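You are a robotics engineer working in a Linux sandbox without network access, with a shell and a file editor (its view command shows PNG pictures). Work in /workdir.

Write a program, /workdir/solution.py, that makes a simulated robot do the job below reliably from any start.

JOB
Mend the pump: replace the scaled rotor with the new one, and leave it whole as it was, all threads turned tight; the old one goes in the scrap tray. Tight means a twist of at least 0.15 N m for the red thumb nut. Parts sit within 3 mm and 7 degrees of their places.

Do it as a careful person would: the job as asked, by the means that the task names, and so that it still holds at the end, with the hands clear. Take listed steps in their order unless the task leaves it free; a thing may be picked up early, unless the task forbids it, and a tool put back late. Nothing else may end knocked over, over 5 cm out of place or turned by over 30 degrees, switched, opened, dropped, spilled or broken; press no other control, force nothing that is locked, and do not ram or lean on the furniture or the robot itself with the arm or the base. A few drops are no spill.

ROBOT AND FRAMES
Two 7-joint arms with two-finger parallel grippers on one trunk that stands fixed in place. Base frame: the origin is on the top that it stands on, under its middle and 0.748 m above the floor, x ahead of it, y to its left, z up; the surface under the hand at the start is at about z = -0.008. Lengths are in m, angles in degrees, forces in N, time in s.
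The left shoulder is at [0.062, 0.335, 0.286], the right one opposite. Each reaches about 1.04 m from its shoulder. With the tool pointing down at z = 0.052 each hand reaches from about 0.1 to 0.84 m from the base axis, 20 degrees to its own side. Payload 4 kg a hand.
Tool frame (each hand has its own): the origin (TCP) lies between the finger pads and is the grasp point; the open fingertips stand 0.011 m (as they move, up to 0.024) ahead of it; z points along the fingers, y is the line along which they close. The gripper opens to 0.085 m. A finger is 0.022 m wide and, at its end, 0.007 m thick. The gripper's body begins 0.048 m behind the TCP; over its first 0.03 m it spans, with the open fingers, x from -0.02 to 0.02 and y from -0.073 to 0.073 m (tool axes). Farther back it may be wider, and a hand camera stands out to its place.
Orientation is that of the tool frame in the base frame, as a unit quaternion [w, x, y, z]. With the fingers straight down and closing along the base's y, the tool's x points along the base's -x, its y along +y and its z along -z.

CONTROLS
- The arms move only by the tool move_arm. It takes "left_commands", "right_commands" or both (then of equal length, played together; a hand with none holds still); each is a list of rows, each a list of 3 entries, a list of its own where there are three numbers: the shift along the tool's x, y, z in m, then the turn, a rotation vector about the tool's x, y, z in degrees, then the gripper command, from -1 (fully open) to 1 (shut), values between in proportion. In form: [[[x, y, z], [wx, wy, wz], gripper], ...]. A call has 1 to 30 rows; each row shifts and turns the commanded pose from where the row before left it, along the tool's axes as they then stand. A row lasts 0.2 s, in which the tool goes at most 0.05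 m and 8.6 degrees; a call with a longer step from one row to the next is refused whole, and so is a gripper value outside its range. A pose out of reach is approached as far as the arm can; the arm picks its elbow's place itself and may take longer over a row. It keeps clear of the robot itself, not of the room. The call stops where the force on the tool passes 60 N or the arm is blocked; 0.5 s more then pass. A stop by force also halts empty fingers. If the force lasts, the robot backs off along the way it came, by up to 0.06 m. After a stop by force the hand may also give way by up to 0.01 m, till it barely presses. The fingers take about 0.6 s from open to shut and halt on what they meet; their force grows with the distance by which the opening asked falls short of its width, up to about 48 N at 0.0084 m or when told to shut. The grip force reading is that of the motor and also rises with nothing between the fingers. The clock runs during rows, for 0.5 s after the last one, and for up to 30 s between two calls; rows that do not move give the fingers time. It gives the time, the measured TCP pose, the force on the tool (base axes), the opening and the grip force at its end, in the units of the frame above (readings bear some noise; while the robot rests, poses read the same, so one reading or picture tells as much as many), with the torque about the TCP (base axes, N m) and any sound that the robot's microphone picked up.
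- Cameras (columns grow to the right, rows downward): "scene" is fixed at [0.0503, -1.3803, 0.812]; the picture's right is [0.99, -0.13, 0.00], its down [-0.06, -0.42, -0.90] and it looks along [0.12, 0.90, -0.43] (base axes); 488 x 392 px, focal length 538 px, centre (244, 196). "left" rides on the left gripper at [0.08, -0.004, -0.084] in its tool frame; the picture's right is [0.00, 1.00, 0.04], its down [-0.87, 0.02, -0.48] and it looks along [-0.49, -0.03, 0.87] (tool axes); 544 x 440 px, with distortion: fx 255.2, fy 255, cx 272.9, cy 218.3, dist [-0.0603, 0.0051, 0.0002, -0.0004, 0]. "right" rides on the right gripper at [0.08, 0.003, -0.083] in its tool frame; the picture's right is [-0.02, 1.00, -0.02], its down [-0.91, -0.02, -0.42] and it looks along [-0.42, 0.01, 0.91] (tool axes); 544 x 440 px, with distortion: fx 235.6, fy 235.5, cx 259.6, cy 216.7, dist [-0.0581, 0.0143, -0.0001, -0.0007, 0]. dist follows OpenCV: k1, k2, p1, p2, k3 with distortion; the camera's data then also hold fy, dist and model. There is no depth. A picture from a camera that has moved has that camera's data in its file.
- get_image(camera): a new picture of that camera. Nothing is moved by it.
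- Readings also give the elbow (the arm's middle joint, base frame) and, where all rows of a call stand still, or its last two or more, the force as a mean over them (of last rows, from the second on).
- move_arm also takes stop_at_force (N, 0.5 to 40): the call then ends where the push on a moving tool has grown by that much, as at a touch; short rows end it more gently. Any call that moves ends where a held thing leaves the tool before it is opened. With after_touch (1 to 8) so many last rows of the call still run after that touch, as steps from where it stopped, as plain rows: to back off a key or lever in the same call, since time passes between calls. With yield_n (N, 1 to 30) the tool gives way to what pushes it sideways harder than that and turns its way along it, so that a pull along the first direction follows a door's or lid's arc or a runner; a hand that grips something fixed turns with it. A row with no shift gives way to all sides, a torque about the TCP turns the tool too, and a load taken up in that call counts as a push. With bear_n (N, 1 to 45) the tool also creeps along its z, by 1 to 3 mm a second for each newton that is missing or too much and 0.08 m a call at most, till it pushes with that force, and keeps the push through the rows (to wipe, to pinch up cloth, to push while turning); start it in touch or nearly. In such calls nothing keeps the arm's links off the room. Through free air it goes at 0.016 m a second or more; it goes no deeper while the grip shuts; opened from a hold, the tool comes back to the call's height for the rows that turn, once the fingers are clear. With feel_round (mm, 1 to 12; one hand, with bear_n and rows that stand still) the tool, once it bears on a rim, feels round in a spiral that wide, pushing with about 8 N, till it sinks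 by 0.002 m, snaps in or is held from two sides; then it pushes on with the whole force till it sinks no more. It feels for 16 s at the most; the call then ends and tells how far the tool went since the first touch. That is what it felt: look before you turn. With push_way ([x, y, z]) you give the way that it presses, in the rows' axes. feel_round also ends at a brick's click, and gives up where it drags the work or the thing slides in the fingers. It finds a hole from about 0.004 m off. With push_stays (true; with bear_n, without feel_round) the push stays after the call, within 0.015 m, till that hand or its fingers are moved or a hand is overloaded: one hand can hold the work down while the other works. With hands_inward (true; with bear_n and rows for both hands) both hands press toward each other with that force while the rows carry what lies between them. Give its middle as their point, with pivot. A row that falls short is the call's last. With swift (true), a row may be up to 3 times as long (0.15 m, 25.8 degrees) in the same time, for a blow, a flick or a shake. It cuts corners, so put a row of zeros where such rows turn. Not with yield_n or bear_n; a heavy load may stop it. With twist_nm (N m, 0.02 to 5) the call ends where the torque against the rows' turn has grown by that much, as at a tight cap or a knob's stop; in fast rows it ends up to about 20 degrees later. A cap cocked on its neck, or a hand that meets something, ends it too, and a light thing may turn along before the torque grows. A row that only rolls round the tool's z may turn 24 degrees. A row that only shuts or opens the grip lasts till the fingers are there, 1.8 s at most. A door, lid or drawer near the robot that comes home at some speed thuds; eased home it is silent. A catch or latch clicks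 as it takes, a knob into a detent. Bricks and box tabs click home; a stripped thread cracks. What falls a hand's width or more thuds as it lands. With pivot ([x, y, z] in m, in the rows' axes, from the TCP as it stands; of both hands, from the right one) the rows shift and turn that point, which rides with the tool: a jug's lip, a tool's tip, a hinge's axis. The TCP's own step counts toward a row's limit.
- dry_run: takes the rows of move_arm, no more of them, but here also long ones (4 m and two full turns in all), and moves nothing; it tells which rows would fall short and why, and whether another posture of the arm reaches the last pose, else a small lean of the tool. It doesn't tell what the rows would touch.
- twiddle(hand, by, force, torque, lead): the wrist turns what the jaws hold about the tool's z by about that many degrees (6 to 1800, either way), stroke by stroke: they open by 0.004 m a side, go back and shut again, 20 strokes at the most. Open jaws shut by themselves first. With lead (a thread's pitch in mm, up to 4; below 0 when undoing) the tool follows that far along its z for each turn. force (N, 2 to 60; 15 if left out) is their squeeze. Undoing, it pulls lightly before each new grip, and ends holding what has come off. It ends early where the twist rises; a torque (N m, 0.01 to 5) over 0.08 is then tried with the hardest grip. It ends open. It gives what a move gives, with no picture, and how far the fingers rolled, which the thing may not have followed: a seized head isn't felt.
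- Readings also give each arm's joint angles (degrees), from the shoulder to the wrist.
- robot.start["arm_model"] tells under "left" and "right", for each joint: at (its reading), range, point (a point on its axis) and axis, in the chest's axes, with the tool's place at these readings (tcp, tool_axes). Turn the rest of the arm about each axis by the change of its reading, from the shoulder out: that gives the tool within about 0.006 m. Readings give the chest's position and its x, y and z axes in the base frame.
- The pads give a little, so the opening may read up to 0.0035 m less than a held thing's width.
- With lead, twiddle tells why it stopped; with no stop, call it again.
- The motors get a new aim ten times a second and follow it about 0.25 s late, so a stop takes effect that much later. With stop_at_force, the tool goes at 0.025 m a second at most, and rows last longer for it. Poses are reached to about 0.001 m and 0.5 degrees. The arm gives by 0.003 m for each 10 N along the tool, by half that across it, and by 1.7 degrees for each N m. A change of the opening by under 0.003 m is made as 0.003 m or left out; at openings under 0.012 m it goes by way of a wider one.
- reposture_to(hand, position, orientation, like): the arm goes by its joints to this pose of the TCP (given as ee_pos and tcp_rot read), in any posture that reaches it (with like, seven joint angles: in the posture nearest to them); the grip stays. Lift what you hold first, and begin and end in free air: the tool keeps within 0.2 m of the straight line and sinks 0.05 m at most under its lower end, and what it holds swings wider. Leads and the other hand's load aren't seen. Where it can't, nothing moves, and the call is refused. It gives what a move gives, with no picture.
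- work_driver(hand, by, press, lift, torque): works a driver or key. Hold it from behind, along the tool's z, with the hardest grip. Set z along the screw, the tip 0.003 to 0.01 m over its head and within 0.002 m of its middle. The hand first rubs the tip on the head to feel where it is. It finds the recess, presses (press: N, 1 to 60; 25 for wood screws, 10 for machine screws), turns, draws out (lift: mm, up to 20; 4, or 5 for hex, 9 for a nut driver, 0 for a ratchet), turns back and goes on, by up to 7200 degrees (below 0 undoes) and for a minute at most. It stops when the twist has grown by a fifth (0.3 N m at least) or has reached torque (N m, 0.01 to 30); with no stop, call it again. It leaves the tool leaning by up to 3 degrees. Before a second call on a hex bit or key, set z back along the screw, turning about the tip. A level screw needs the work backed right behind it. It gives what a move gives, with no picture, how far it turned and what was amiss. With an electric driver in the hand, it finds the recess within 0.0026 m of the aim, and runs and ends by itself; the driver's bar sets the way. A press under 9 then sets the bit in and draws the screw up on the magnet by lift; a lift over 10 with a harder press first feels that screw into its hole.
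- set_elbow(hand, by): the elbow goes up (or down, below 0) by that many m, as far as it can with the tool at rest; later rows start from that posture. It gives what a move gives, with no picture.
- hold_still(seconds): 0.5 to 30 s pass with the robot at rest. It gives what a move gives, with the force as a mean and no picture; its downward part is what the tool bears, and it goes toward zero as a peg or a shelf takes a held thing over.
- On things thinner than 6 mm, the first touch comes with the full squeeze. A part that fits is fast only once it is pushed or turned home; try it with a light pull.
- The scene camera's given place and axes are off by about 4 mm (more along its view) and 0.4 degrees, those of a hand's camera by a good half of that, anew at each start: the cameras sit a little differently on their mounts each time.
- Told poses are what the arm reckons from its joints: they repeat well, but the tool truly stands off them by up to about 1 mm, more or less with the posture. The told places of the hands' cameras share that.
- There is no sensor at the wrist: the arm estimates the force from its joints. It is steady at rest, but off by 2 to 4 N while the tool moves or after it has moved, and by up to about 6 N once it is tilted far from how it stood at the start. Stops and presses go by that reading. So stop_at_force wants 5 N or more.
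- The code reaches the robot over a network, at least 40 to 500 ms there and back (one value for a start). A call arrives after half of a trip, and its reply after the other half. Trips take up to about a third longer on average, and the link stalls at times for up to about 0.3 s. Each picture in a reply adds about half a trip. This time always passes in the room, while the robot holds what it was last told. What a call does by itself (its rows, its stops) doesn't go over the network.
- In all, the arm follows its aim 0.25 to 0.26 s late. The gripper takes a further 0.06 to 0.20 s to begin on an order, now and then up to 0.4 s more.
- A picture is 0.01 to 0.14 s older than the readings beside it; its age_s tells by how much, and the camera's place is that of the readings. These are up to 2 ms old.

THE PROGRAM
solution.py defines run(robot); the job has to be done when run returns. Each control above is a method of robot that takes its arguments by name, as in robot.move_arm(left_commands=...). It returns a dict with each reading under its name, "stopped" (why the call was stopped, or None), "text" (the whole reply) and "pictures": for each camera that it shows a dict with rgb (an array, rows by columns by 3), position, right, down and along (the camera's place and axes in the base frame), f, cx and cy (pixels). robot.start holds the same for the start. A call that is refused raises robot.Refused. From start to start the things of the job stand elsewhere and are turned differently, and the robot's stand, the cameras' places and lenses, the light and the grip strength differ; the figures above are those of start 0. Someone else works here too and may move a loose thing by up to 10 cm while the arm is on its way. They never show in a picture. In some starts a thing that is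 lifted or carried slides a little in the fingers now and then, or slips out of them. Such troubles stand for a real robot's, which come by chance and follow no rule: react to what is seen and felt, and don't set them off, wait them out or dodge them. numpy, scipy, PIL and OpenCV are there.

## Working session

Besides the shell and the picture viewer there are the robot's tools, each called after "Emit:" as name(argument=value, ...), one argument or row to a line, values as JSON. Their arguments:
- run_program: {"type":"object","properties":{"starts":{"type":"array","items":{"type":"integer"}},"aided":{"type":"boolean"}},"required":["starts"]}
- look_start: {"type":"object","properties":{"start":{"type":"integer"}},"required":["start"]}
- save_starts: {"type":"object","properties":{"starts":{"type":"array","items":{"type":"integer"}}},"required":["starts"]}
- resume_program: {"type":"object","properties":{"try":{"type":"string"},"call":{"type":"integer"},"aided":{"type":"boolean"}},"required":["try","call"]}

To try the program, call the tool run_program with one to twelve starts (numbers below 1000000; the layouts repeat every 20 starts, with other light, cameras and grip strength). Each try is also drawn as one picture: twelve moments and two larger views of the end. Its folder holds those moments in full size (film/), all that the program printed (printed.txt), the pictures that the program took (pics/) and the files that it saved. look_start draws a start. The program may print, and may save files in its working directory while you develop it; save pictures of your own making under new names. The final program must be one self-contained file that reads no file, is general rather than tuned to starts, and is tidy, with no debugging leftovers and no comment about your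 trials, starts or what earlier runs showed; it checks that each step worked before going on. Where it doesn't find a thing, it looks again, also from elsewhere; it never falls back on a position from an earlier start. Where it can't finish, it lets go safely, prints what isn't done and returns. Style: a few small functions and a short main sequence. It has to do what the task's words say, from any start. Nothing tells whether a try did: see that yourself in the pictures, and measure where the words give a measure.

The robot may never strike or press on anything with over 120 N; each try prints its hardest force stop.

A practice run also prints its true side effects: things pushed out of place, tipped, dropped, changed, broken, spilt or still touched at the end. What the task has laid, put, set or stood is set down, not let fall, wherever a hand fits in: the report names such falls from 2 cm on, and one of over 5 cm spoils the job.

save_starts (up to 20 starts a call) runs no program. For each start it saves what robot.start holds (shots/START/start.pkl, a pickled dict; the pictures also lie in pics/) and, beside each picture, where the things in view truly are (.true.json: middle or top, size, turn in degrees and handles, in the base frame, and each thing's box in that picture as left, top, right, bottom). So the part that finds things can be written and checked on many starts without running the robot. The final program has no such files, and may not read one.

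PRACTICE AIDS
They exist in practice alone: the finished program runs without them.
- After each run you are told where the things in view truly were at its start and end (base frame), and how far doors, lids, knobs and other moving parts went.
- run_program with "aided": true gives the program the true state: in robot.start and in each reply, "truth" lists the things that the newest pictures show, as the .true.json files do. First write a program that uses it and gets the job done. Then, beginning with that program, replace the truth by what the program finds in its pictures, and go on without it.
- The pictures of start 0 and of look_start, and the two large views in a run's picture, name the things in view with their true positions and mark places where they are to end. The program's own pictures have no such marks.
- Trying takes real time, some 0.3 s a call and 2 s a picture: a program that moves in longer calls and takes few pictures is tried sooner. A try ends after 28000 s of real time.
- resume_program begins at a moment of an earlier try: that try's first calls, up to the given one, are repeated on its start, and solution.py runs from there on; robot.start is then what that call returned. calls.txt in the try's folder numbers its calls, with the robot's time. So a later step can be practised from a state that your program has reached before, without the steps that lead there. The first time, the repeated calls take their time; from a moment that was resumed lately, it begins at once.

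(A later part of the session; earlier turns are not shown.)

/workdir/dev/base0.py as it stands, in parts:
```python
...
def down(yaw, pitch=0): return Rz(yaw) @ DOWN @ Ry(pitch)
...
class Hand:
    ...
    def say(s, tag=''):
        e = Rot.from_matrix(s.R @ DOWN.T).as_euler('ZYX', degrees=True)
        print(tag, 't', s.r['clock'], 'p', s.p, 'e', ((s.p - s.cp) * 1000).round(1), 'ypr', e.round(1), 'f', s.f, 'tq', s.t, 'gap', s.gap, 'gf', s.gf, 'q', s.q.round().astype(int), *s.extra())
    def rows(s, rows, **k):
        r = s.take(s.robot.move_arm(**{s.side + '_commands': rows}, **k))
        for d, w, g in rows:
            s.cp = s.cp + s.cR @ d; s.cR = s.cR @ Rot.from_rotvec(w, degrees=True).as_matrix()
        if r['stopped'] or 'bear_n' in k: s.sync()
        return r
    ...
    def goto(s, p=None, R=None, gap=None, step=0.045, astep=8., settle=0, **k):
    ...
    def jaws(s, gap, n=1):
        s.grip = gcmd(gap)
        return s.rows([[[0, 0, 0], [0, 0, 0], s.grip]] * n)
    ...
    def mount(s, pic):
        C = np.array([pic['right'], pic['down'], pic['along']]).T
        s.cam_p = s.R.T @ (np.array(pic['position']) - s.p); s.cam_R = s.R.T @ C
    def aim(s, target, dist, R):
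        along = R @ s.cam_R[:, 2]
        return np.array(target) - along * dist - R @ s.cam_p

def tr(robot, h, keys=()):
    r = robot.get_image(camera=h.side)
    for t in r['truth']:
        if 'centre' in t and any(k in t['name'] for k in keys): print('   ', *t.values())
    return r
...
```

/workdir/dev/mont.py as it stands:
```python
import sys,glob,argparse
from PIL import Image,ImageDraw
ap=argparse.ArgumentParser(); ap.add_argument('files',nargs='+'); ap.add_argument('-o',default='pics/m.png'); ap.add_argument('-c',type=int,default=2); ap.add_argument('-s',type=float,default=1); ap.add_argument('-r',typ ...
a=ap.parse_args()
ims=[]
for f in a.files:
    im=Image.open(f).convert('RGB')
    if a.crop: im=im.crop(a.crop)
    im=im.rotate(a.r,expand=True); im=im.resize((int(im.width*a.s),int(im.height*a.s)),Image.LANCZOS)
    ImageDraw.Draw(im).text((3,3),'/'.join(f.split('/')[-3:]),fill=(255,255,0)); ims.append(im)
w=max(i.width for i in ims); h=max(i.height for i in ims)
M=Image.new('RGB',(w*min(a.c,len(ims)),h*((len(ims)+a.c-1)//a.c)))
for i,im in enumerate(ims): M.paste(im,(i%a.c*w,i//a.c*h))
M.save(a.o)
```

Emit:
resume_program(
  try="004_start0",
  call=19,
  aided=true,
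)

```text
start 0: the program ran to its end; ended at 255 s after 40 calls; force stops 0; side effects: none; picture: runs/005_start0/film.png
truly, at the start (base frame, m): new rotor middle [0.306, 0.306, 0.018], turned -29.0 degrees; pump strainer middle [0.224, 0.139, 0.064], turned -93.0 degrees; scrap tray top [0.301, -0.157, -0.004], turned -106.0 degrees; pump leaflet middle [0.56, 0.195, 0.117], turned -73.0 degrees; rotor stand middle [0.233, 0.368, 0.003], turned -37.0 degrees; scrap tray middle [0.301, -0.157, 0.004], turned -106.0 degrees
truly, at the end (base frame, m): new rotor middle [0.306, 0.306, 0.018], turned -29.0 degrees; pump cover middle [0.224, 0.14, 0.063], turned -93.0 degrees; filter ring middle [0.33, 0.12, 0.001], turned -93.0 degrees; red thumb nut middle [0.226, 0.177, 0.067], turned -92.0 degrees; red thumb nut middle [0.222, 0.101, 0.068], turned -177.0 degrees; pump strainer middle [0.3, -0.01, 0.012], turned -93.0 degrees; scrap tray top [0.301, -0.157, -0.004], turned -106.0 degrees; rotor stand middle [0.233, 0.368, 0.003], turned -37.0 degrees; scrap tray middle [0.301, -0.157, 0.004], turned -106.0 degrees; pump leaflet middle [0.56, 0.195, 0.117], turned -73.0 degrees
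, 0.023, 0.014] -178.0 0 [0.058, 0.073]
tw t 143.9 p [0.2252 0.1764 0.0889] e [ 0.  -0.2  2.5] ypr [86.5 -1.4 -0.4] f [-3.3 -0.1 -0.3] tq [ 0.01 -0.43  0.  ] gap 0.0545 gf 0.1 q [ 45  53 -51  86  45  61 161] fingers rolled: -360.0 strokes: 3
    red thumb nut [0.226, 0.177, 0.067] [0.023, 0.023, 0.014] -92.0 0 [0.06, 0.074]
    red thumb nut [0.222, 0.101, 0.065] [0.023, 0.023, 0.014] -178.0 0 [0.058, 0.073]
 t 145.7 p [0.226  0.1768 0.1204] e [ 0.  -0.2  0.4] ypr [86.5 -1.4 -0.4] f [-2.1  1.1 -1.9] tq [-0.2  -0.33  0.04] gap 0.0365 gf 0.0 q [ 44  51 -52  84  43  65 162]
 t 151.0 p [0.2217 0.101  0.1197] e [-0.3  0.  -0.3] ypr [-92.9   0.1   0.1] f [-3.5 -0.4  1.5] tq [ 0.04 -0.33 -0.02] gap 0.0365 gf 0.1 q [ 64  33  -8 100   6  48  12]
    red thumb nut [0.226, 0.177, 0.067] [0.023, 0.023, 0.014] -92.0 0 [0.06, 0.074]
    red thumb nut [0.222, 0.101, 0.065] [0.023, 0.023, 0.014] -178.0 0 [0.058, 0.073]
touch cover t 154.5 p [0.2216 0.1006 0.0803] e [0. 0. 0.] ypr [-92.8   0.1   0.1] f [-2.1 -0.3  3. ] tq [-0.08 -0.17  0.11] gap 0.0365 gf 0.2 q [ 64  37  -8 102   7  42  12] stopped in row 8 (right hand): the force on the tool changed by as much as was asked; the commanded pose now lies on the row's line, as far along as the tool got
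 t 155.6 p [0.2221 0.1022 0.0827] e [ 0.1  1.2 -0.3] ypr [-93.2   0.1   0.1] f [-1.6  0.6  1.5] tq [-0.12 -0.23  0.1 ] gap 0.0365 gf 0.1 q [ 64  37  -8 101   7  42  11]
    red thumb nut [0.226, 0.177, 0.067] [0.023, 0.023, 0.014] -92.0 0 [0.06, 0.074]
    red thumb nut [0.222, 0.101, 0.065] [0.023, 0.023, 0.014] -178.0 0 [0.058, 0.073]
tw t 199.5 p [0.2217 0.1014 0.0853] e [-0.3  0.4  2.3] ypr [86.  -0.1  0.2] f [-2.7 -1.4  1.3] tq [ 0.14 -0.32  0.01] gap 0.0852 gf 0.1 q [ 35  51 -58 100  51  59 154] fingers rolled: -360.0 strokes: 3
    red thumb nut [0.226, 0.177, 0.067] [0.023, 0.023, 0.014] -92.0 0 [0.06, 0.074]
    red thumb nut [0.222, 0.101, 0.066] [0.023, 0.023, 0.014] -177.0 0 [0.059, 0.074]
tw t 252.8 p [0.2217 0.1012 0.0876] e [ 0.  -0.2  2.3] ypr [86.   0.8  0.1] f [-2.7  1.8 -1.6] tq [-0.28 -0.43 -0.02] gap 0.0847 gf 0.1 q [ 35  53 -61  99  52  62 152] fingers rolled: -360.0 strokes: 3
    red thumb nut [0.226, 0.177, 0.067] [0.023, 0.023, 0.014] -92.0 0 [0.06, 0.074]
    red thumb nut [0.222, 0.101, 0.068] [0.023, 0.023, 0.014] -177.0 0 [0.06, 0.075]
 t 254.5 p [0.2216 0.1007 0.1197] e [-0.4 -0.3 -0.3] ypr [86.1  1.   0.1] f [-2.7  2.1  0.4] tq [-0.4  -0.32  0.06] gap 0.036 gf 0.0 q [ 34  50 -63  97  49  66 155]
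```

```bash
cd /workdir && head -32 runs/005_start0/printed.txt | cut -c1-260; ls runs/005_start0/pics/*right.png | tail -n 11 | head -6 | xargs python3 dev/mont.py -c 3 -s 1.2 -o pics/a.png; tail -22 runs/005_start0/calls.txt | tr '\n' ';'
```

```text
 t 27.1 p [0.2238 0.1394 0.1292] e [-0.2  0.4 -0.8] ypr [-93.2   0.    0. ] f [-4.1  0.  -1.2] tq [ 0.1  -0.54 -0.02] gap 0.0852 gf 0.0 q [ 82  36  18  92 -13  54  27]
 t 29.2 p [0.2236 0.1396 0.1101] e [-0.4  0.6  0.1] ypr [-92.8   0.    0. ] f [-3.2 -0.1 -0.1] tq [-0.02 -0.43  0.11] gap 0.0605 gf 0.2 q [ 82  38  19  93 -15  52  29]
 t 30.9 p [0.2241 0.14   0.0856] e [ 0.1  1.  -0.4] ypr [-92.8   0.    0. ] f [-4.5  1.2  0.5] tq [-0.22 -0.6   0.07] gap 0.0605 gf 0.1 q [ 82  40  18  94 -15  48  30]
grip t 32.3 p [0.2242 0.1401 0.0858] e [ 0.2  1.1 -0.2] ypr [-92.8   0.    0. ] f [-4.5  1.   0.8] tq [-0.22 -0.58  0.11] gap 0.0432 gf 10.5 q [ 82  40  18  94 -15  48  30]
    filter ring [0.224, 0.139, 0.067] [0.043, 0.043, 0.018] -93.0 0 [0.058, 0.076]
up t 33.5 p [0.224  0.1398 0.0877] e [ 0.   0.8 -1.3] ypr [-92.8   0.    0. ] f [-4.9  1.4  0.1] tq [-0.2  -0.59  0.05] gap 0.0432 gf 10.3 q [ 82  40  18  94 -15  48  30]
up t 34.4 p [0.224  0.1395 0.0912] e [ 0.   0.5 -0.8] ypr [-92.8   0.    0. ] f [-4.5  1.6 -0.1] tq [-0.33 -0.67  0.04] gap 0.0432 gf 10.6 q [ 82  40  18  94 -15  49  30]
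up t 35.4 p [0.2241 0.1396 0.0944] e [ 0.1  0.6 -0.6] ypr [-92.8   0.    0. ] f [-4.1  1.  -0.9] tq [-0.19 -0.46  0.01] gap 0.0432 gf 10.3 q [ 82  39  18  94 -15  49  29]
up t 36.3 p [0.224  0.1397 0.0979] e [ 0.   0.7 -0.1] ypr [-92.8   0.2  -0. ] f [-3.1  1.3 -0.7] tq [-0.15 -0.44  0.02] gap 0.0432 gf 10.5 q [ 82  39  18  94 -15  50  29]
lifted t 37.4 p [0.2239 0.1398 0.1247] e [-0.1  0.8 -0.3] ypr [-92.8   0.2  -0. ] f [-2.1  0.2 -2.9] tq [-0.04 -0.2  -0.02] gap 0.0432 gf 10.3 q [ 82  37  18  92 -14  54  28]
    filter ring [0.224, 0.139, 0.106] [0.043, 0.043, 0.018] -93.0 0 [0.096, 0.115]
set t 42.9 p [0.33   0.1207 0.0198] e [0. 0. 0.] ypr [-93.1   0.    0. ] f [-0.8 -0.6  0.4] tq [ 0.01 -0.01  0.04] gap 0.0432 gf 10.3 q [ 68  49  16  90 -18  43  42] stopped in row 9 (right hand): the force on the tool changed by as much as was asked; the comm
 t 45.5 p [0.3296 0.1198 0.1204] e [-0.4 -0.2  0.4] ypr [-93.1   0.    0. ] f [-1.3 -1.5 -0.4] tq [ 0.16  0.   -0.03] gap 0.0403 gf 0.1 q [ 69  40  18  86 -14  56  39]
    filter ring [0.33, 0.12, 0.001] [0.043, 0.043, 0.018] -93.0 0 [-0.008, 0.01]
 t 47.2 p [0.2252 0.1766 0.1198] e [-0.8 -0.4 -0.2] ypr [-93.1  -0.1   0.2] f [ 0.8  1.5 -0.1] tq [-0.18  0.17 -0.04] gap 0.0365 gf 0.0 q [ 82  41  18  84 -14  57  26]
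    red thumb nut [0.226, 0.177, 0.065] [0.023, 0.023, 0.014] -93.0 0 [0.057, 0.072]
    red thumb nut [0.222, 0.101, 0.065] [0.023, 0.023, 0.014] -178.0 0 [0.058, 0.073]
touch cover t 51.0 p [0.2261 0.1771 0.0801] e [0. 0. 0.] ypr [-93.1   0.    0. ] f [-1.3  0.6  1.2] tq [-0.28 -0.08  0.02] gap 0.0365 gf 0.1 q [ 82  44  18  86 -16  52  28] stopped in row 9 (right hand): the force on the tool changed by as much as was asked; t
 t 52.0 p [0.2259 0.177  0.0837] e [-0.1  0.   0.7] ypr [-93.1   0.    0. ] f [-0.4  1.1 -1.5] tq [-0.27  0.11 -0.03] gap 0.0365 gf 0.1 q [ 82  44  18  86 -16  52  27]
    red thumb nut [0.226, 0.177, 0.065] [0.023, 0.023, 0.014] -93.0 0 [0.057, 0.072]
    red thumb nut [0.222, 0.101, 0.065] [0.023, 0.023, 0.014] -178.0 0 [0.058, 0.073]
tw t 101.6 p [0.2252 0.1766 0.0864] e [-0.8 -0.4  3.4] ypr [86.2 -0.7 -1. ] f [-0.7  0.1 -2.4] tq [-0.06 -0.01  0.1 ] gap 0.0847 gf 0.0 q [ 49  50 -42  86  39  58 165] fingers rolled: -360.0 strokes: 4
    red thumb nut [0.226, 0.177, 0.066] [0.023, 0.023, 0.014] -93.0 0 [0.059, 0.073]
    red thumb nut [0.222, 0.101, 0.065] [0.023, 0.023, 0.014] -178.0 0 [0.058, 0.073]
tw t 143.9 p [0.2252 0.1764 0.0889] e [ 0.  -0.2  2.5] ypr [86.5 -1.4 -0.4] f [-3.3 -0.1 -0.3] tq [ 0.01 -0.43  0.  ] gap 0.0545 gf 0.1 q [ 45  53 -51  86  45  61 161] fingers rolled: -360.0 strokes: 3
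    red thumb nut [0.226, 0.177, 0.067] [0.023, 0.023, 0.014] -92.0 0 [0.06, 0.074]
    red thumb nut [0.222, 0.101, 0.065] [0.023, 0.023, 0.014] -178.0 0 [0.058, 0.073]
 t 145.7 p [0.226  0.1768 0.1204] e [ 0.  -0.2  0.4] ypr [86.5 -1.4 -0.4] f [-2.1  1.1 -1.9] tq [-0.2  -0.33  0.04] gap 0.0365 gf 0.0 q [ 44  51 -52  84  43  65 162]
 t 151.0 p [0.2217 0.101  0.1197] e [-0.3  0.  -0.3] ypr [-92.9   0.1   0.1] f [-3.5 -0.4  1.5] tq [ 0.04 -0.33 -0.02] gap 0.0365 gf 0.1 q [ 64  33  -8 100   6  48  12]
    red thumb nut [0.226, 0.177, 0.067] [0.023, 0.023, 0.014] -92.0 0 [0.06, 0.074]
    red thumb nut [0.222, 0.101, 0.065] [0.023, 0.023, 0.014] -178.0 0 [0.058, 0.073]
touch cover t 154.5 p [0.2216 0.1006 0.0803] e [0. 0. 0.] ypr [-92.8   0.1   0.1] f [-2.1 -0.3  3. ] tq [-0.08 -0.17  0.11] gap 0.0365 gf 0.2 q [ 64  37  -8 102   7  42  12] stopped in row 8 (right hand): the force on the tool changed by as much as was asked; 
38 47.2 s move_arm;39 47.4 s get_image;40 48.5 s move_arm;41 51.0 s move_arm;42 52.0 s move_arm;43 52.2 s get_image;44 101.6 s twiddle;45 101.8 s get_image;46 143.9 s twiddle;47 144.1 s get_image;48 145.7 s move_arm;49 151.0 s move_arm;50 151.2 s get_image;51 152.2 s move_arm;52 154.5 s move_arm;53 155.6 s move_arm;54 155.9 s get_image;55 199.5 s twiddle;56 199.7 s get_image;57 252.8 s twiddle;58 253.0 s get_image;59 254.5 s move_arm;
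```

View /workdir/pics/a.png

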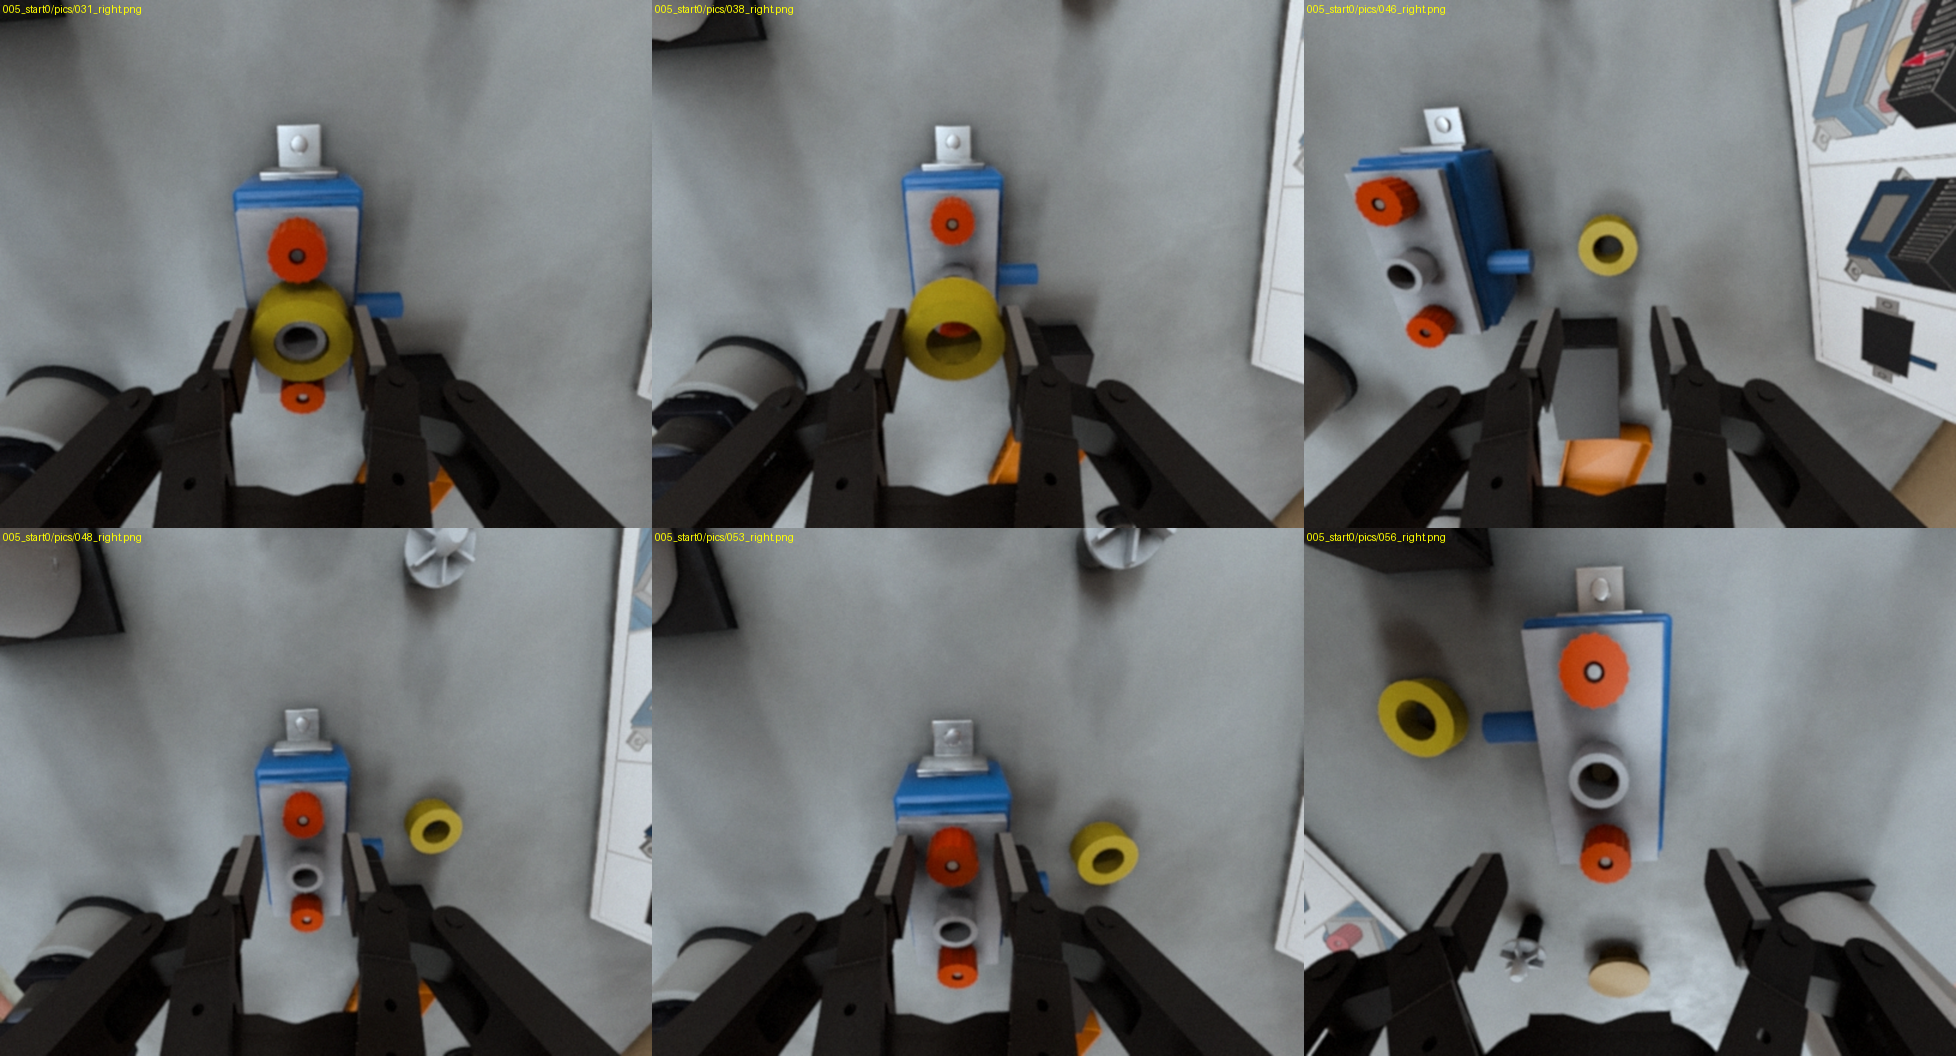

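```bash
cd /workdir && cat >> dev/base0.py <<'E'
def roll(h, deg, step=23., **k):
    n = int(np.ceil(abs(deg) / step))
    return h.rows([[[0, 0, 0], [0, 0, deg / n], h.grip]] * n, **k)
def fine(h, p, R, tol=0.0003, n=4):
    p = np.array(p)
    for i in range(n):
        e = p - h.p
        print('      fine', (e * 1000).round(1))
        if np.linalg.norm(e[:2]) < tol: break
        h.goto(h.cp + e * 0.8, h.cR)
E
cat > dev/e4.py <<'E'
def run(robot):
    h = Hand(robot, 'right'); h.mount(robot.get_image(camera='right')['pictures']['right'])
    c = np.array([0.224, 0.139, 0])
    R = down(-93)
    for n, d in (([0.226, 0.177, 0], [0.33, 0.19, 0]), ([0.222, 0.101, 0], [0.38, 0.15, 0])):
        n = np.array(n); d = np.array(d)
        h.goto(n + 0.12 * Z, R, gap=0.032)
        h.goto(n + 0.084 * Z, R); h.say(); fine(h, n + 0.084 * Z, R)
        roll(h, 90); h.say('rolled')
        for k in range(24):
            h.jaws(0.0); h.say('grip')
            h.rows([[[0, 0, -0.001], [0, 0, 0], h.grip]])
            roll(h, -180); h.say('turned')
            z = h.p[2]
            h.rows([[[0, 0, -0.003], [0, 0, 0], h.grip]]); h.say('pull')
            if h.p[2] - z > 0.0015: break
            h.rows([[[0, 0, 0.0034], [0, 0, 0], h.grip]]); h.jaws(0.031); roll(h, 180)
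        tr(robot, h, ['nut'])
        for k in range(4):
            h.rows([[[0, 0, -0.003], [0, 0, 0], h.grip]]); h.say('pull')
        h.goto(n + 0.11 * Z); roll(h, 90); tr(robot, h, ['nut'])
        h.goto(d + 0.11 * Z, R); h.goto(d + 0.03 * Z, R); h.goto(d + 0.01 * Z, R, stop_at_force=6, step=0.002); h.say('set')
        h.jaws(0.04); h.goto(d + 0.12 * Z, R); tr(robot, h, ['nut'])
    h.goto(c + 0.12 * Z, R); tr(robot, h, ['cover'])
E
cat dev/base0.py dev/e4.py > solution.py
```

```text
(no output)
```

Emit:
resume_program(
  try="005_start0",
  call=38,
  aided=true,
)

```text
start 0: the program ran to its end; ended at 376 s after 209 calls; force stops 0; side effects: none; picture: runs/006_start0/film.png
truly, at the start (base frame, m): new rotor middle [0.306, 0.306, 0.018], turned -29.0 degrees; pump strainer middle [0.224, 0.139, 0.064], turned -93.0 degrees; scrap tray top [0.301, -0.157, -0.004], turned -106.0 degrees; pump leaflet middle [0.56, 0.195, 0.117], turned -73.0 degrees; rotor stand middle [0.233, 0.368, 0.003], turned -37.0 degrees; scrap tray middle [0.301, -0.157, 0.004], turned -106.0 degrees
truly, at the end (base frame, m): new rotor middle [0.306, 0.306, 0.018], turned -29.0 degrees; pump cover middle [0.225, 0.14, 0.063], turned -93.0 degrees; filter ring middle [0.33, 0.12, 0.001], turned -93.0 degrees; red thumb nut middle [0.33, 0.19, -0.001], turned 6.0 degrees; red thumb nut middle [0.38, 0.15, -0.001], turned 109.0 degrees; pump strainer middle [0.3, -0.01, 0.012], turned -93.0 degrees; scaled rotor middle [0.224, 0.139, 0.035], turned -93.0 degrees; scrap tray top [0.301, -0.157, -0.004], turned -106.0 degrees; rotor stand middle [0.233, 0.368, 0.003], turned -37.0 degrees; scrap tray middle [0.301, -0.157, 0.004], turned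 -106.0 degrees; pump leaflet middle [0.56, 0.195, 0.117], turned -73.0 degrees
1] gap 0.0209 gf 47.9 q [105  47  58 103 -47  58 -30]
turned t 344.5 p [0.2221 0.1009 0.0915] e [ 0.7  0.5 -0.2] ypr [-3.3 -0.3  0.4] f [-1.9  3.1 -0.6] tq [ 0.16 -0.34  0.02] gap 0.0209 gf 48.0 q [ 31  58 -70 100  60  68  57]
pull t 345.5 p [0.2222 0.1009 0.0915] e [ 0.8  0.5 -3.2] ypr [-3.3 -0.1  0.3] f [-1.1  4.9 -6.5] tq [ 0.17 -0.24  0.06] gap 0.0209 gf 48.2 q [ 31  58 -70 100  60  68  58]
grip t 351.6 p [0.2213 0.1011 0.0913] e [-0.1  0.7 -0. ] ypr [177.1  -0.   -0.2] f [-1.3  2.8 -1.6] tq [-0.21 -0.02 -0.05] gap 0.0209 gf 47.5 q [105  47  58 103 -47  58 -30]
turned t 356.1 p [0.2219 0.1006 0.0925] e [0.5 0.2 0.2] ypr [-3.2  0.   0.3] f [1.4 4.8 0.6] tq [-0.28 -0.13 -0.02] gap 0.0209 gf 47.7 q [ 31  58 -70 100  59  68  58]
pull t 357.0 p [0.2214 0.1003 0.0946] e [ 0.  -0.1 -0.7] ypr [-3.2  0.   0.3] f [ 0.7  4.5 -0.9] tq [-0.36 -0.16  0.01] gap 0.0209 gf 47.8 q [ 31  58 -70 100  59  68  58]
    red thumb nut [0.33, 0.19, -0.001] [0.023, 0.023, 0.014] 6.0 0 [-0.008, 0.006]
    red thumb nut [0.221, 0.1, 0.074] [0.023, 0.023, 0.014] -161.0 0 [0.067, 0.081]
pull t 358.2 p [0.2214 0.1003 0.0976] e [ 0.  -0.1 -0.7] ypr [-3.2 -0.1  0.2] f [ 0.6  1.  -2.1] tq [-0.16 -0.22 -0.02] gap 0.0209 gf 47.7 q [ 31  57 -70 100  59  68  58]
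pull t 359.3 p [0.2206 0.1002 0.1012] e [-0.8 -0.2 -0.1] ypr [-3.2  0.1  0.2] f [-3.8  1.1 -1.1] tq [-0.23 -0.44 -0.02] gap 0.0209 gf 48.6 q [ 31  57 -71  99  58  68  58]
pull t 360.3 p [0.2207 0.1001 0.1043] e [-0.7 -0.3 -0. ] ypr [-3.2  0.1  0.2] f [-2.9  0.1 -0.9] tq [ 0.04 -0.31  0.  ] gap 0.0209 gf 47.9 q [ 31  57 -71  99  58  69  59]
pull t 361.2 p [0.2207 0.1002 0.1071] e [-0.7 -0.2 -0.2] ypr [-3.2  0.1  0.2] f [-3.   0.3 -1.1] tq [-0.09 -0.31 -0.07] gap 0.0209 gf 47.8 q [ 31  56 -71  99  58  69  59]
    red thumb nut [0.33, 0.19, -0.001] [0.023, 0.023, 0.014] 6.0 0 [-0.008, 0.006]
    red thumb nut [0.222, 0.101, 0.089] [0.023, 0.023, 0.014] 109.0 0 [0.082, 0.096]
set t 370.6 p [0.3802 0.1499 0.0192] e [0. 0. 0.] ypr [-92.9   0.1  -0.1] f [-3.4  2.1  2.6] tq [-0.34 -0.34 -0.01] gap 0.0209 gf 47.5 q [52 54 -7 77  8 49 26] stopped in row 9 (right hand): the force on the tool changed by as much as was asked; the commanded pose now lies on the row's line, as far along as the tool got
    red thumb nut [0.33, 0.19, -0.001] [0.023, 0.023, 0.014] 6.0 0 [-0.008, 0.006]
    red thumb nut [0.38, 0.15, -0.001] [0.023, 0.023, 0.014] 109.0 0 [-0.008, 0.006]
    pump cover [0.225, 0.14, 0.063] [0.103, 0.049, 0.023] -93.0 0 [0.051, 0.074]
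```

```bash
cd /workdir && head -9 runs/006_start0/printed.txt | cut -c1-200; grep -E "^pull|nut" runs/006_start0/printed.txt | sed -E 's/ypr.*\] f /f /; s/tq.*//' | head -24; tail -1 runs/006_start0/calls.txt
cat > dev/e5.py <<'E'
def run(robot):
    h = Hand(robot, 'right'); h.mount(robot.get_image(camera='right')['pictures']['right'])
    c = np.array([0.224, 0.139, 0])
    R = down(-93)
    h.goto(c + 0.10 * Z, R, gap=0.04); h.goto(c + 0.086 * Z, R); tr(robot, h, ['cover'])
    h.jaws(0); h.say('grip'); tr(robot, h, ['cover'])
    for k in range(3):
        h.rows([[[0, 0, -0.003], [0, 0, 0], h.grip]]); h.say('pull')
    h.goto(c + 0.125 * Z, R, step=0.01); tr(robot, h, ['cover', 'scaled'])
    d = np.array([0.20, -0.01, 0])
    h.goto(d + 0.125 * Z, R); h.goto(d + 0.035 * Z, R); h.goto(d + 0.015 * Z, R, stop_at_force=6, step=0.002); h.say('set')
    h.jaws(0.05); h.goto(d + 0.07 * Z, R, gap=0.085); tr(robot, h, ['cover']); h.goto(d + 0.12 * Z, R)
    for yaw, pitch in ((-93, 22), (-93, 0), (-3, -25)):
        R = down(yaw, pitch)
        h.goto(h.aim([0.224, 0.139, 0.055], 0.135, R), R); h.say(); tr(robot, h, ['scaled'])
    R = down(-93)
    h.goto(c + 0.10 * Z, R, gap=0.02); h.goto(c + 0.07 * Z, R, stop_at_force=6, step=0.002); h.say('touch'); 
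    h.goto(h.p + 0.002 * Z, R); h.jaws(0); h.say('grip'); tr(robot, h, ['scaled'])
    for k in range(8):
        h.rows([[[0, 0, -0.003], [0, 0, 0], h.grip]]); h.say('pull')
    h.goto(c + 0.15 * Z, R, step=0.01); h.say(); tr(robot, h, ['scaled'])
    d = np.array([0.301, -0.157, 0])
    h.goto(d + 0.15 * Z, R); h.goto(d + 0.08 * Z, R); h.goto(d + 0.05 * Z, R, stop_at_force=6, step=0.002); h.say('set')
    h.jaws(0.04); h.goto(d + 0.12 * Z, R, gap=0.085); tr(robot, h, ['scaled'])
    for yaw, pitch in ((-93, 22), (-93, 0), (-3, -25)):
        R = down(yaw, pitch)
        h.goto(h.aim([0.224, 0.139, 0.055], 0.135, R), R); h.say(); tr(robot, h)
E
cat dev/base0.py dev/e5.py > solution.py
```

```text
 t 49.9 p [0.2263 0.178  0.0844] e [0.3 1.  0.4] ypr [-93.1   0.    0. ] f [-2.1  0.4 -1.2] tq [-0.19 -0.17  0.12] gap 0.0324 gf 0.2 q [ 82  44  18  86 -16  52  27]
      fine [-0.3 -1.  -0.4]
      fine [ 0.   0.3 -0.2]
rolled t 52.9 p [0.2377 0.176  0.0851] e [11.9 -0.2  1.4] ypr [176.7   0.9  -0.3] f [12.   2.2 -1.2] tq [-0.21 -0.68  0.42] gap 0.0319 gf 0.0 q [101  54  57  87 -48  65 -38]
grip t 54.2 p [0.2308 0.1765 0.0846] e [5.  0.3 0.9] ypr [176.8   0.6  -0. ] f [5.8 1.7 0.2] tq [-0.12 -0.38  0.26] gap 0.0223 gf 47.8 q [102  54  57  87 -48  65 -39]
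turned t 58.0 p [0.22   0.1772 0.0856] e [-5.8  1.   0.9] ypr [-2.9  0.5  0.2] f [-5.5  3.1  4.6] tq [-0.21  0.17  0.08] gap 0.0223 gf 48.1 q [ 39  65 -71  84  62  75  61]
pull t 59.0 p [0.2201 0.1772 0.0856] e [-5.7  1.  -2.1] ypr [-2.7  0.8  0.3] f [-5.6  2.3 -0.4] tq [-0.04  0.24  0.06] gap 0.0223 gf 47.5 q [ 39  65 -71  85  62  75  61]
grip t 66.9 p [0.2257 0.1766 0.0844] e [-0.1  0.4  0.1] ypr [177.3  -0.5  -0.2] f [-3.4  1.9  1.2] tq [-0.23 -0.41  0.05] gap 0.0223 gf 47.5 q [102  54  57  87 -48  66 -38]
turned t 71.5 p [0.225  0.1767 0.0853] e [-0.8  0.5  0. ] ypr [-2.5  0.   0.3] f [-7.1 -0.9 -3.6] tq [ 0.11 -0.25  0.  ] gap 0.0223 gf 47.6 q [ 39  65 -71  84  62  75  62]
pull t 59.0 p [0.2201 0.1772 0.0856] e [-5.7  1.  -2.1] f [-5.6  2.3 -0.4] 
pull t 72.5 p [0.2252 0.1767 0.0853] e [-0.6  0.5 -3. ] f [-6.9  1.  -9.3] 
pull t 85.0 p [0.2241 0.1766 0.0854] e [-1.7  0.4 -3.5] f [-5.   2.4 -3.6] 
pull t 95.8 p [0.2244 0.1768 0.0862] e [-1.4  0.6 -3.3] f [-5.8  5.3 -5.6] 
pull t 106.8 p [0.2246 0.1766 0.0866] e [-1.2  0.4 -3.5] f [-5.4  5.7 -6.2] 
pull t 117.6 p [0.2244 0.1769 0.0873] e [-1.4  0.7 -3.4] f [-5.   4.7 -4.9] 
pull t 128.7 p [0.2242 0.1768 0.0879] e [-1.6  0.6 -3.4] f [-3.   6.9 -5.8] 
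pull t 140.2 p [0.2239 0.1766 0.0889] e [-1.9  0.4 -3. ] f [-4.8  7.2 -4. ] 
pull t 152.9 p [0.2235 0.177  0.089 ] e [-2.3  0.8 -3.5] f [-4.9  3.4 -6. ] 
pull t 165.8 p [0.2247 0.1768 0.0901] e [-1.1  0.6 -3. ] f [-4.5  4.6 -6.6] 
pull t 179.1 p [0.2249 0.1768 0.0904] e [-0.9  0.6 -3.3] f [-7.5  1.9 -9.1] 
pull t 191.9 p [0.2238 0.1771 0.0916] e [-2.   0.9 -2.7] f [-4.9  3.9 -3.6] 
pull t 203.1 p [0.2252 0.1768 0.094 ] e [-0.6  0.6 -0.9] f [-5.7  0.1 -1.9] 
    red thumb nut [0.226, 0.177, 0.074] [0.023, 0.023, 0.014] 96.0 0 [0.067, 0.081]
    red thumb nut [0.222, 0.101, 0.065] [0.023, 0.023, 0.014] -178.0 0 [0.058, 0.073]
pull t 204.4 p [0.2251 0.1767 0.0966] e [-0.7  0.5 -1.3] f [-5.7 -0.2 -2.2] 
pull t 206.0 p [0.2259 0.1762 0.1009] e [0.1 0.  0. ] f [-0.3 -0.9  0. ] 
pull t 206.9 p [0.2257 0.1772 0.1041] e [-0.1  1.   0.2] f [-1.7  0.4 -0.3] 
pull t 207.9 p [0.2259 0.1771 0.1072] e [0.1 0.9 0.3] f [-2.   0.7 -1.3] 
    red thumb nut [0.226, 0.176, 0.09] [0.023, 0.023, 0.014] 6.0 0 [0.083, 0.097]
    red thumb nut [0.222, 0.101, 0.065] [0.023, 0.023, 0.014] -178.0 0 [0.058, 0.073]
    red thumb nut [0.33, 0.19, -0.001] [0.023, 0.023, 0.014] 6.0 0 [-0.008, 0.006]
    red thumb nut [0.222, 0.101, 0.065] [0.023, 0.023, 0.014] -178.0 0 [0.058, 0.073]
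pull t 232.8 p [0.2221 0.1008 0.0856] e [ 0.7  0.4 -3.1] f [-4.4 -0.6 -5. ] 
247 376.0 s get_image
```

Emit:
resume_program(
  try="006_start0",
  call=246,
  aided=true,
)

```text
start 0: the program ran to its end; ended at 438 s after 51 calls; force stops 0; side effects: none; picture: runs/007_start0/film.png
truly, at the start (base frame, m): new rotor middle [0.306, 0.306, 0.018], turned -29.0 degrees; pump strainer middle [0.224, 0.139, 0.064], turned -93.0 degrees; scrap tray top [0.301, -0.157, -0.004], turned -106.0 degrees; pump leaflet middle [0.56, 0.195, 0.117], turned -73.0 degrees; rotor stand middle [0.233, 0.368, 0.003], turned -37.0 degrees; scrap tray middle [0.301, -0.157, 0.004], turned -106.0 degrees
truly, at the end (base frame, m): new rotor middle [0.306, 0.306, 0.018], turned -29.0 degrees; pump cover middle [0.2, -0.009, 0.003], turned -93.0 degrees; filter ring middle [0.33, 0.12, 0.001], turned -93.0 degrees; red thumb nut middle [0.33, 0.19, -0.001], turned 6.0 degrees; red thumb nut middle [0.38, 0.15, -0.001], turned 109.0 degrees; pump strainer middle [0.3, -0.01, 0.012], turned -93.0 degrees; scaled rotor middle [0.3, -0.158, 0.022], turned -93.0 degrees; scrap tray top [0.301, -0.157, -0.004], turned -106.0 degrees; rotor stand middle [0.233, 0.368, 0.003], turned -37.0 degrees; scrap tray middle [0.301, -0.157, 0.004], turned -106.0 degrees; pump leaflet middle [0.56, 0.195, 0.117], turned -73.0 degrees
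pull t 412.0 p [0.2241 0.1384 0.08  ] e [-0.2 -0.9 -0.1] ypr [-93.    0.3  -0. ] f [-3.2 -0.3 -0.5] tq [-0.03 -0.29 -0.1 ] gap 0.0113 gf 47.8 q [66 40 -7 94  6 46 11]
pull t 413.0 p [0.2242 0.1389 0.0834] e [-0.1 -0.4  0.3] ypr [-93.    0.3  -0. ] f [-2.9  0.1  0. ] tq [ 0.02 -0.35  0.05] gap 0.0113 gf 47.9 q [66 40 -7 94  6 46 11]
pull t 413.9 p [0.2241 0.139  0.0859] e [-0.2 -0.3 -0.2] ypr [-93.    0.3  -0. ] f [-2.4  0.4 -1.7] tq [-0.11 -0.27  0.01] gap 0.0113 gf 48.0 q [66 40 -7 94  6 46 11]
pull t 414.9 p [0.224  0.1388 0.089 ] e [-0.3 -0.5 -0.1] ypr [-93.    0.3  -0. ] f [-3.   0.9 -2.6] tq [-0.1  -0.36 -0.02] gap 0.0113 gf 47.9 q [66 39 -7 94  6 47 11]
pull t 415.8 p [0.2242 0.139  0.0916] e [-0.1 -0.3 -0.5] ypr [-93.    0.3  -0. ] f [-2.8  1.9 -2.6] tq [-0.3  -0.3  -0.08] gap 0.0113 gf 47.7 q [66 39 -7 94  6 47 11]
pull t 416.7 p [0.2244 0.139  0.095 ] e [ 0.1 -0.3 -0.1] ypr [-93.    0.3  -0. ] f [-3.3  2.6 -2.6] tq [-0.45 -0.42  0.02] gap 0.0113 gf 47.7 q [66 39 -7 93  6 48 11]
pull t 417.6 p [0.2243 0.1389 0.0984] e [ 0.  -0.4  0.3] ypr [-93.    0.4  -0.1] f [-2.9  1.8 -2. ] tq [-0.21 -0.35  0.02] gap 0.0113 gf 47.7 q [66 38 -7 93  6 48 11]
pull t 418.5 p [0.2244 0.1386 0.1014] e [ 0.1 -0.7  0.3] ypr [-93.    0.3  -0. ] f [-2.2  0.8 -1.7] tq [-0.22 -0.28 -0.01] gap 0.0113 gf 47.4 q [66 38 -7 93  6 49 11]
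 t 420.2 p [0.2229 0.1384 0.1505] e [-1.1 -0.6  0.5] ypr [-93.    0.3  -0. ] f [ 0.   1.1 -0.2] tq [-0.19  0.12  0.05] gap 0.0113 gf 47.5 q [66 34 -8 90  5 56 12]
    scaled rotor [0.223, 0.138, 0.108] [0.036, 0.036, 0.052] -93.0 1 [0.082, 0.135]
set t 426.9 p [ 0.3008 -0.1572  0.064 ] e [0. 0. 0.] ypr [-93.    0.1   0.1] f [-3.8  1.1  0.4] tq [-0.28 -0.41  0.07] gap 0.0113 gf 48.0 q [ 33  26  -4 133   4  21  48] stopped in row 11 (right hand): the force on the tool changed by as much as was asked; the commanded pose now lies on the row's line, as far along as the tool got
    scaled rotor [0.3, -0.158, 0.022] [0.036, 0.036, 0.052] -93.0 0 [-0.004, 0.048]
 t 432.4 p [0.2176 0.1026 0.0841] e [-0.3 -0.6 -0.5] ypr [-93.2  21.9  -0.2] f [-2.9  0.4  0.9] tq [-0.2  -0.28 -0.02] gap 0.0852 gf 0.1 q [ 53  31 -14 123  -8   7  30]
 t 434.2 p [0.2186 0.1165 0.0956] e [-0.  -0.4 -0.4] ypr [-92.9  -0.2   0. ] f [ 0.2  1.6 -0.6] tq [-0.27  0.06  0.07] gap 0.0852 gf 0.1 q [73 36  4 98 -4 46 20]
 t 437.7 p [0.2256 0.1339 0.1014] e [-1.1 -0.7 -0.2] ypr [ -3.  -25.    0.2] f [-3.5 -2.2  1.6] tq [ 0.28 -0.22  0.25] gap 0.0852 gf 0.0 q [ 84  38  -3 100  37  48  64]
```

```bash
cd /workdir && head -20 runs/007_start0/printed.txt | cut -c1-170 | grep -v "^ t"; ls runs/007_start0/pics/*right.png | tail -n 12 | xargs python3 dev/mont.py -c 4 -s 1.9 --crop 130 110 390 370 -o pics/a.png; tail -1 runs/007_start0/calls.txt
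```

```text
    pump cover [0.225, 0.14, 0.063] [0.103, 0.049, 0.023] -93.0 0 [0.051, 0.074]
grip t 379.8 p [0.2243 0.1392 0.0858] e [ 0.3  0.2 -0.2] ypr [-93.2  -0.1  -0.2] f [-3.3  0.6  1.2] tq [-0.11 -0.38  0.  ] gap 0.0216 gf 47.6 q [65 40 -9 93  8 48 10]
    pump cover [0.225, 0.14, 0.063] [0.103, 0.049, 0.023] -93.0 0 [0.051, 0.074]
pull t 381.0 p [0.2244 0.1393 0.0887] e [ 0.4  0.3 -0.3] ypr [-93.2  -0.1  -0.2] f [-3.   1.4  0. ] tq [-0.35 -0.33 -0.07] gap 0.0216 gf 48.5 q [65 40 -9 93  8 48 10]
pull t 381.9 p [0.2244 0.1395 0.0916] e [ 0.4  0.5 -0.4] ypr [-93.2  -0.1  -0.2] f [-3.9  0.4 -0.7] tq [-0.15 -0.48  0.  ] gap 0.0216 gf 47.6 q [65 40 -9 93  7 48 10]
pull t 382.9 p [0.2243 0.1392 0.0949] e [ 0.3  0.2 -0.1] ypr [-93.2  -0.1  -0.2] f [-3.1  1.2 -1.6] tq [-0.21 -0.38  0.03] gap 0.0216 gf 47.9 q [65 39 -9 93  7 49 10]
    pump cover [0.225, 0.139, 0.101] [0.103, 0.049, 0.023] -93.0 0 [0.09, 0.113]
set t 390.3 p [ 0.2001 -0.0099  0.0262] e [0. 0. 0.] ypr [-93.2  -0.1  -0.2] f [-1.6  1.8  1.6] tq [-0.18 -0.18 -0.01] gap 0.0216 gf 48.2 q [ 61  35  -6 124  10  21  11] 
    pump cover [0.2, -0.009, 0.003] [0.103, 0.049, 0.023] -93.0 0 [-0.008, 0.014]
    scaled rotor [0.224, 0.139, 0.035] [0.036, 0.036, 0.052] -93.0 0 [0.009, 0.062]
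    scaled rotor [0.224, 0.139, 0.035] [0.036, 0.036, 0.052] -93.0 0 [0.009, 0.062]
    scaled rotor [0.224, 0.139, 0.035] [0.036, 0.036, 0.052] -93.0 0 [0.009, 0.062]
touch t 408.4 p [0.2243 0.1393 0.0751] e [0. 0. 0.] ypr [-93.1  -0.2   0. ] f [-1.6 -0.5  1.5] tq [-0.02 -0.16  0.02] gap 0.0204 gf 0.1 q [66 41 -7 94  6 46 11] stopped i
grip t 410.7 p [0.2243 0.1393 0.0777] e [0.  0.  0.6] ypr [-93.    0.3   0.2] f [-2.3 -0.6  0.6] tq [ 0.06 -0.19 -0.02] gap 0.0113 gf 47.6 q [66 40 -7 94  6 45 11]
    scaled rotor [0.224, 0.139, 0.036] [0.036, 0.036, 0.052] -93.0 1 [0.009, 0.062]
pull t 412.0 p [0.2241 0.1384 0.08  ] e [-0.2 -0.9 -0.1] ypr [-93.    0.3  -0. ] f [-3.2 -0.3 -0.5] tq [-0.03 -0.29 -0.1 ] gap 0.0113 gf 47.8 q [66 40 -7 94  6 46 11]
pull t 413.0 p [0.2242 0.1389 0.0834] e [-0.1 -0.4  0.3] ypr [-93.    0.3  -0. ] f [-2.9  0.1  0. ] tq [ 0.02 -0.35  0.05] gap 0.0113 gf 47.9 q [66 40 -7 94  6 46 11]
297 437.9 s get_image
```

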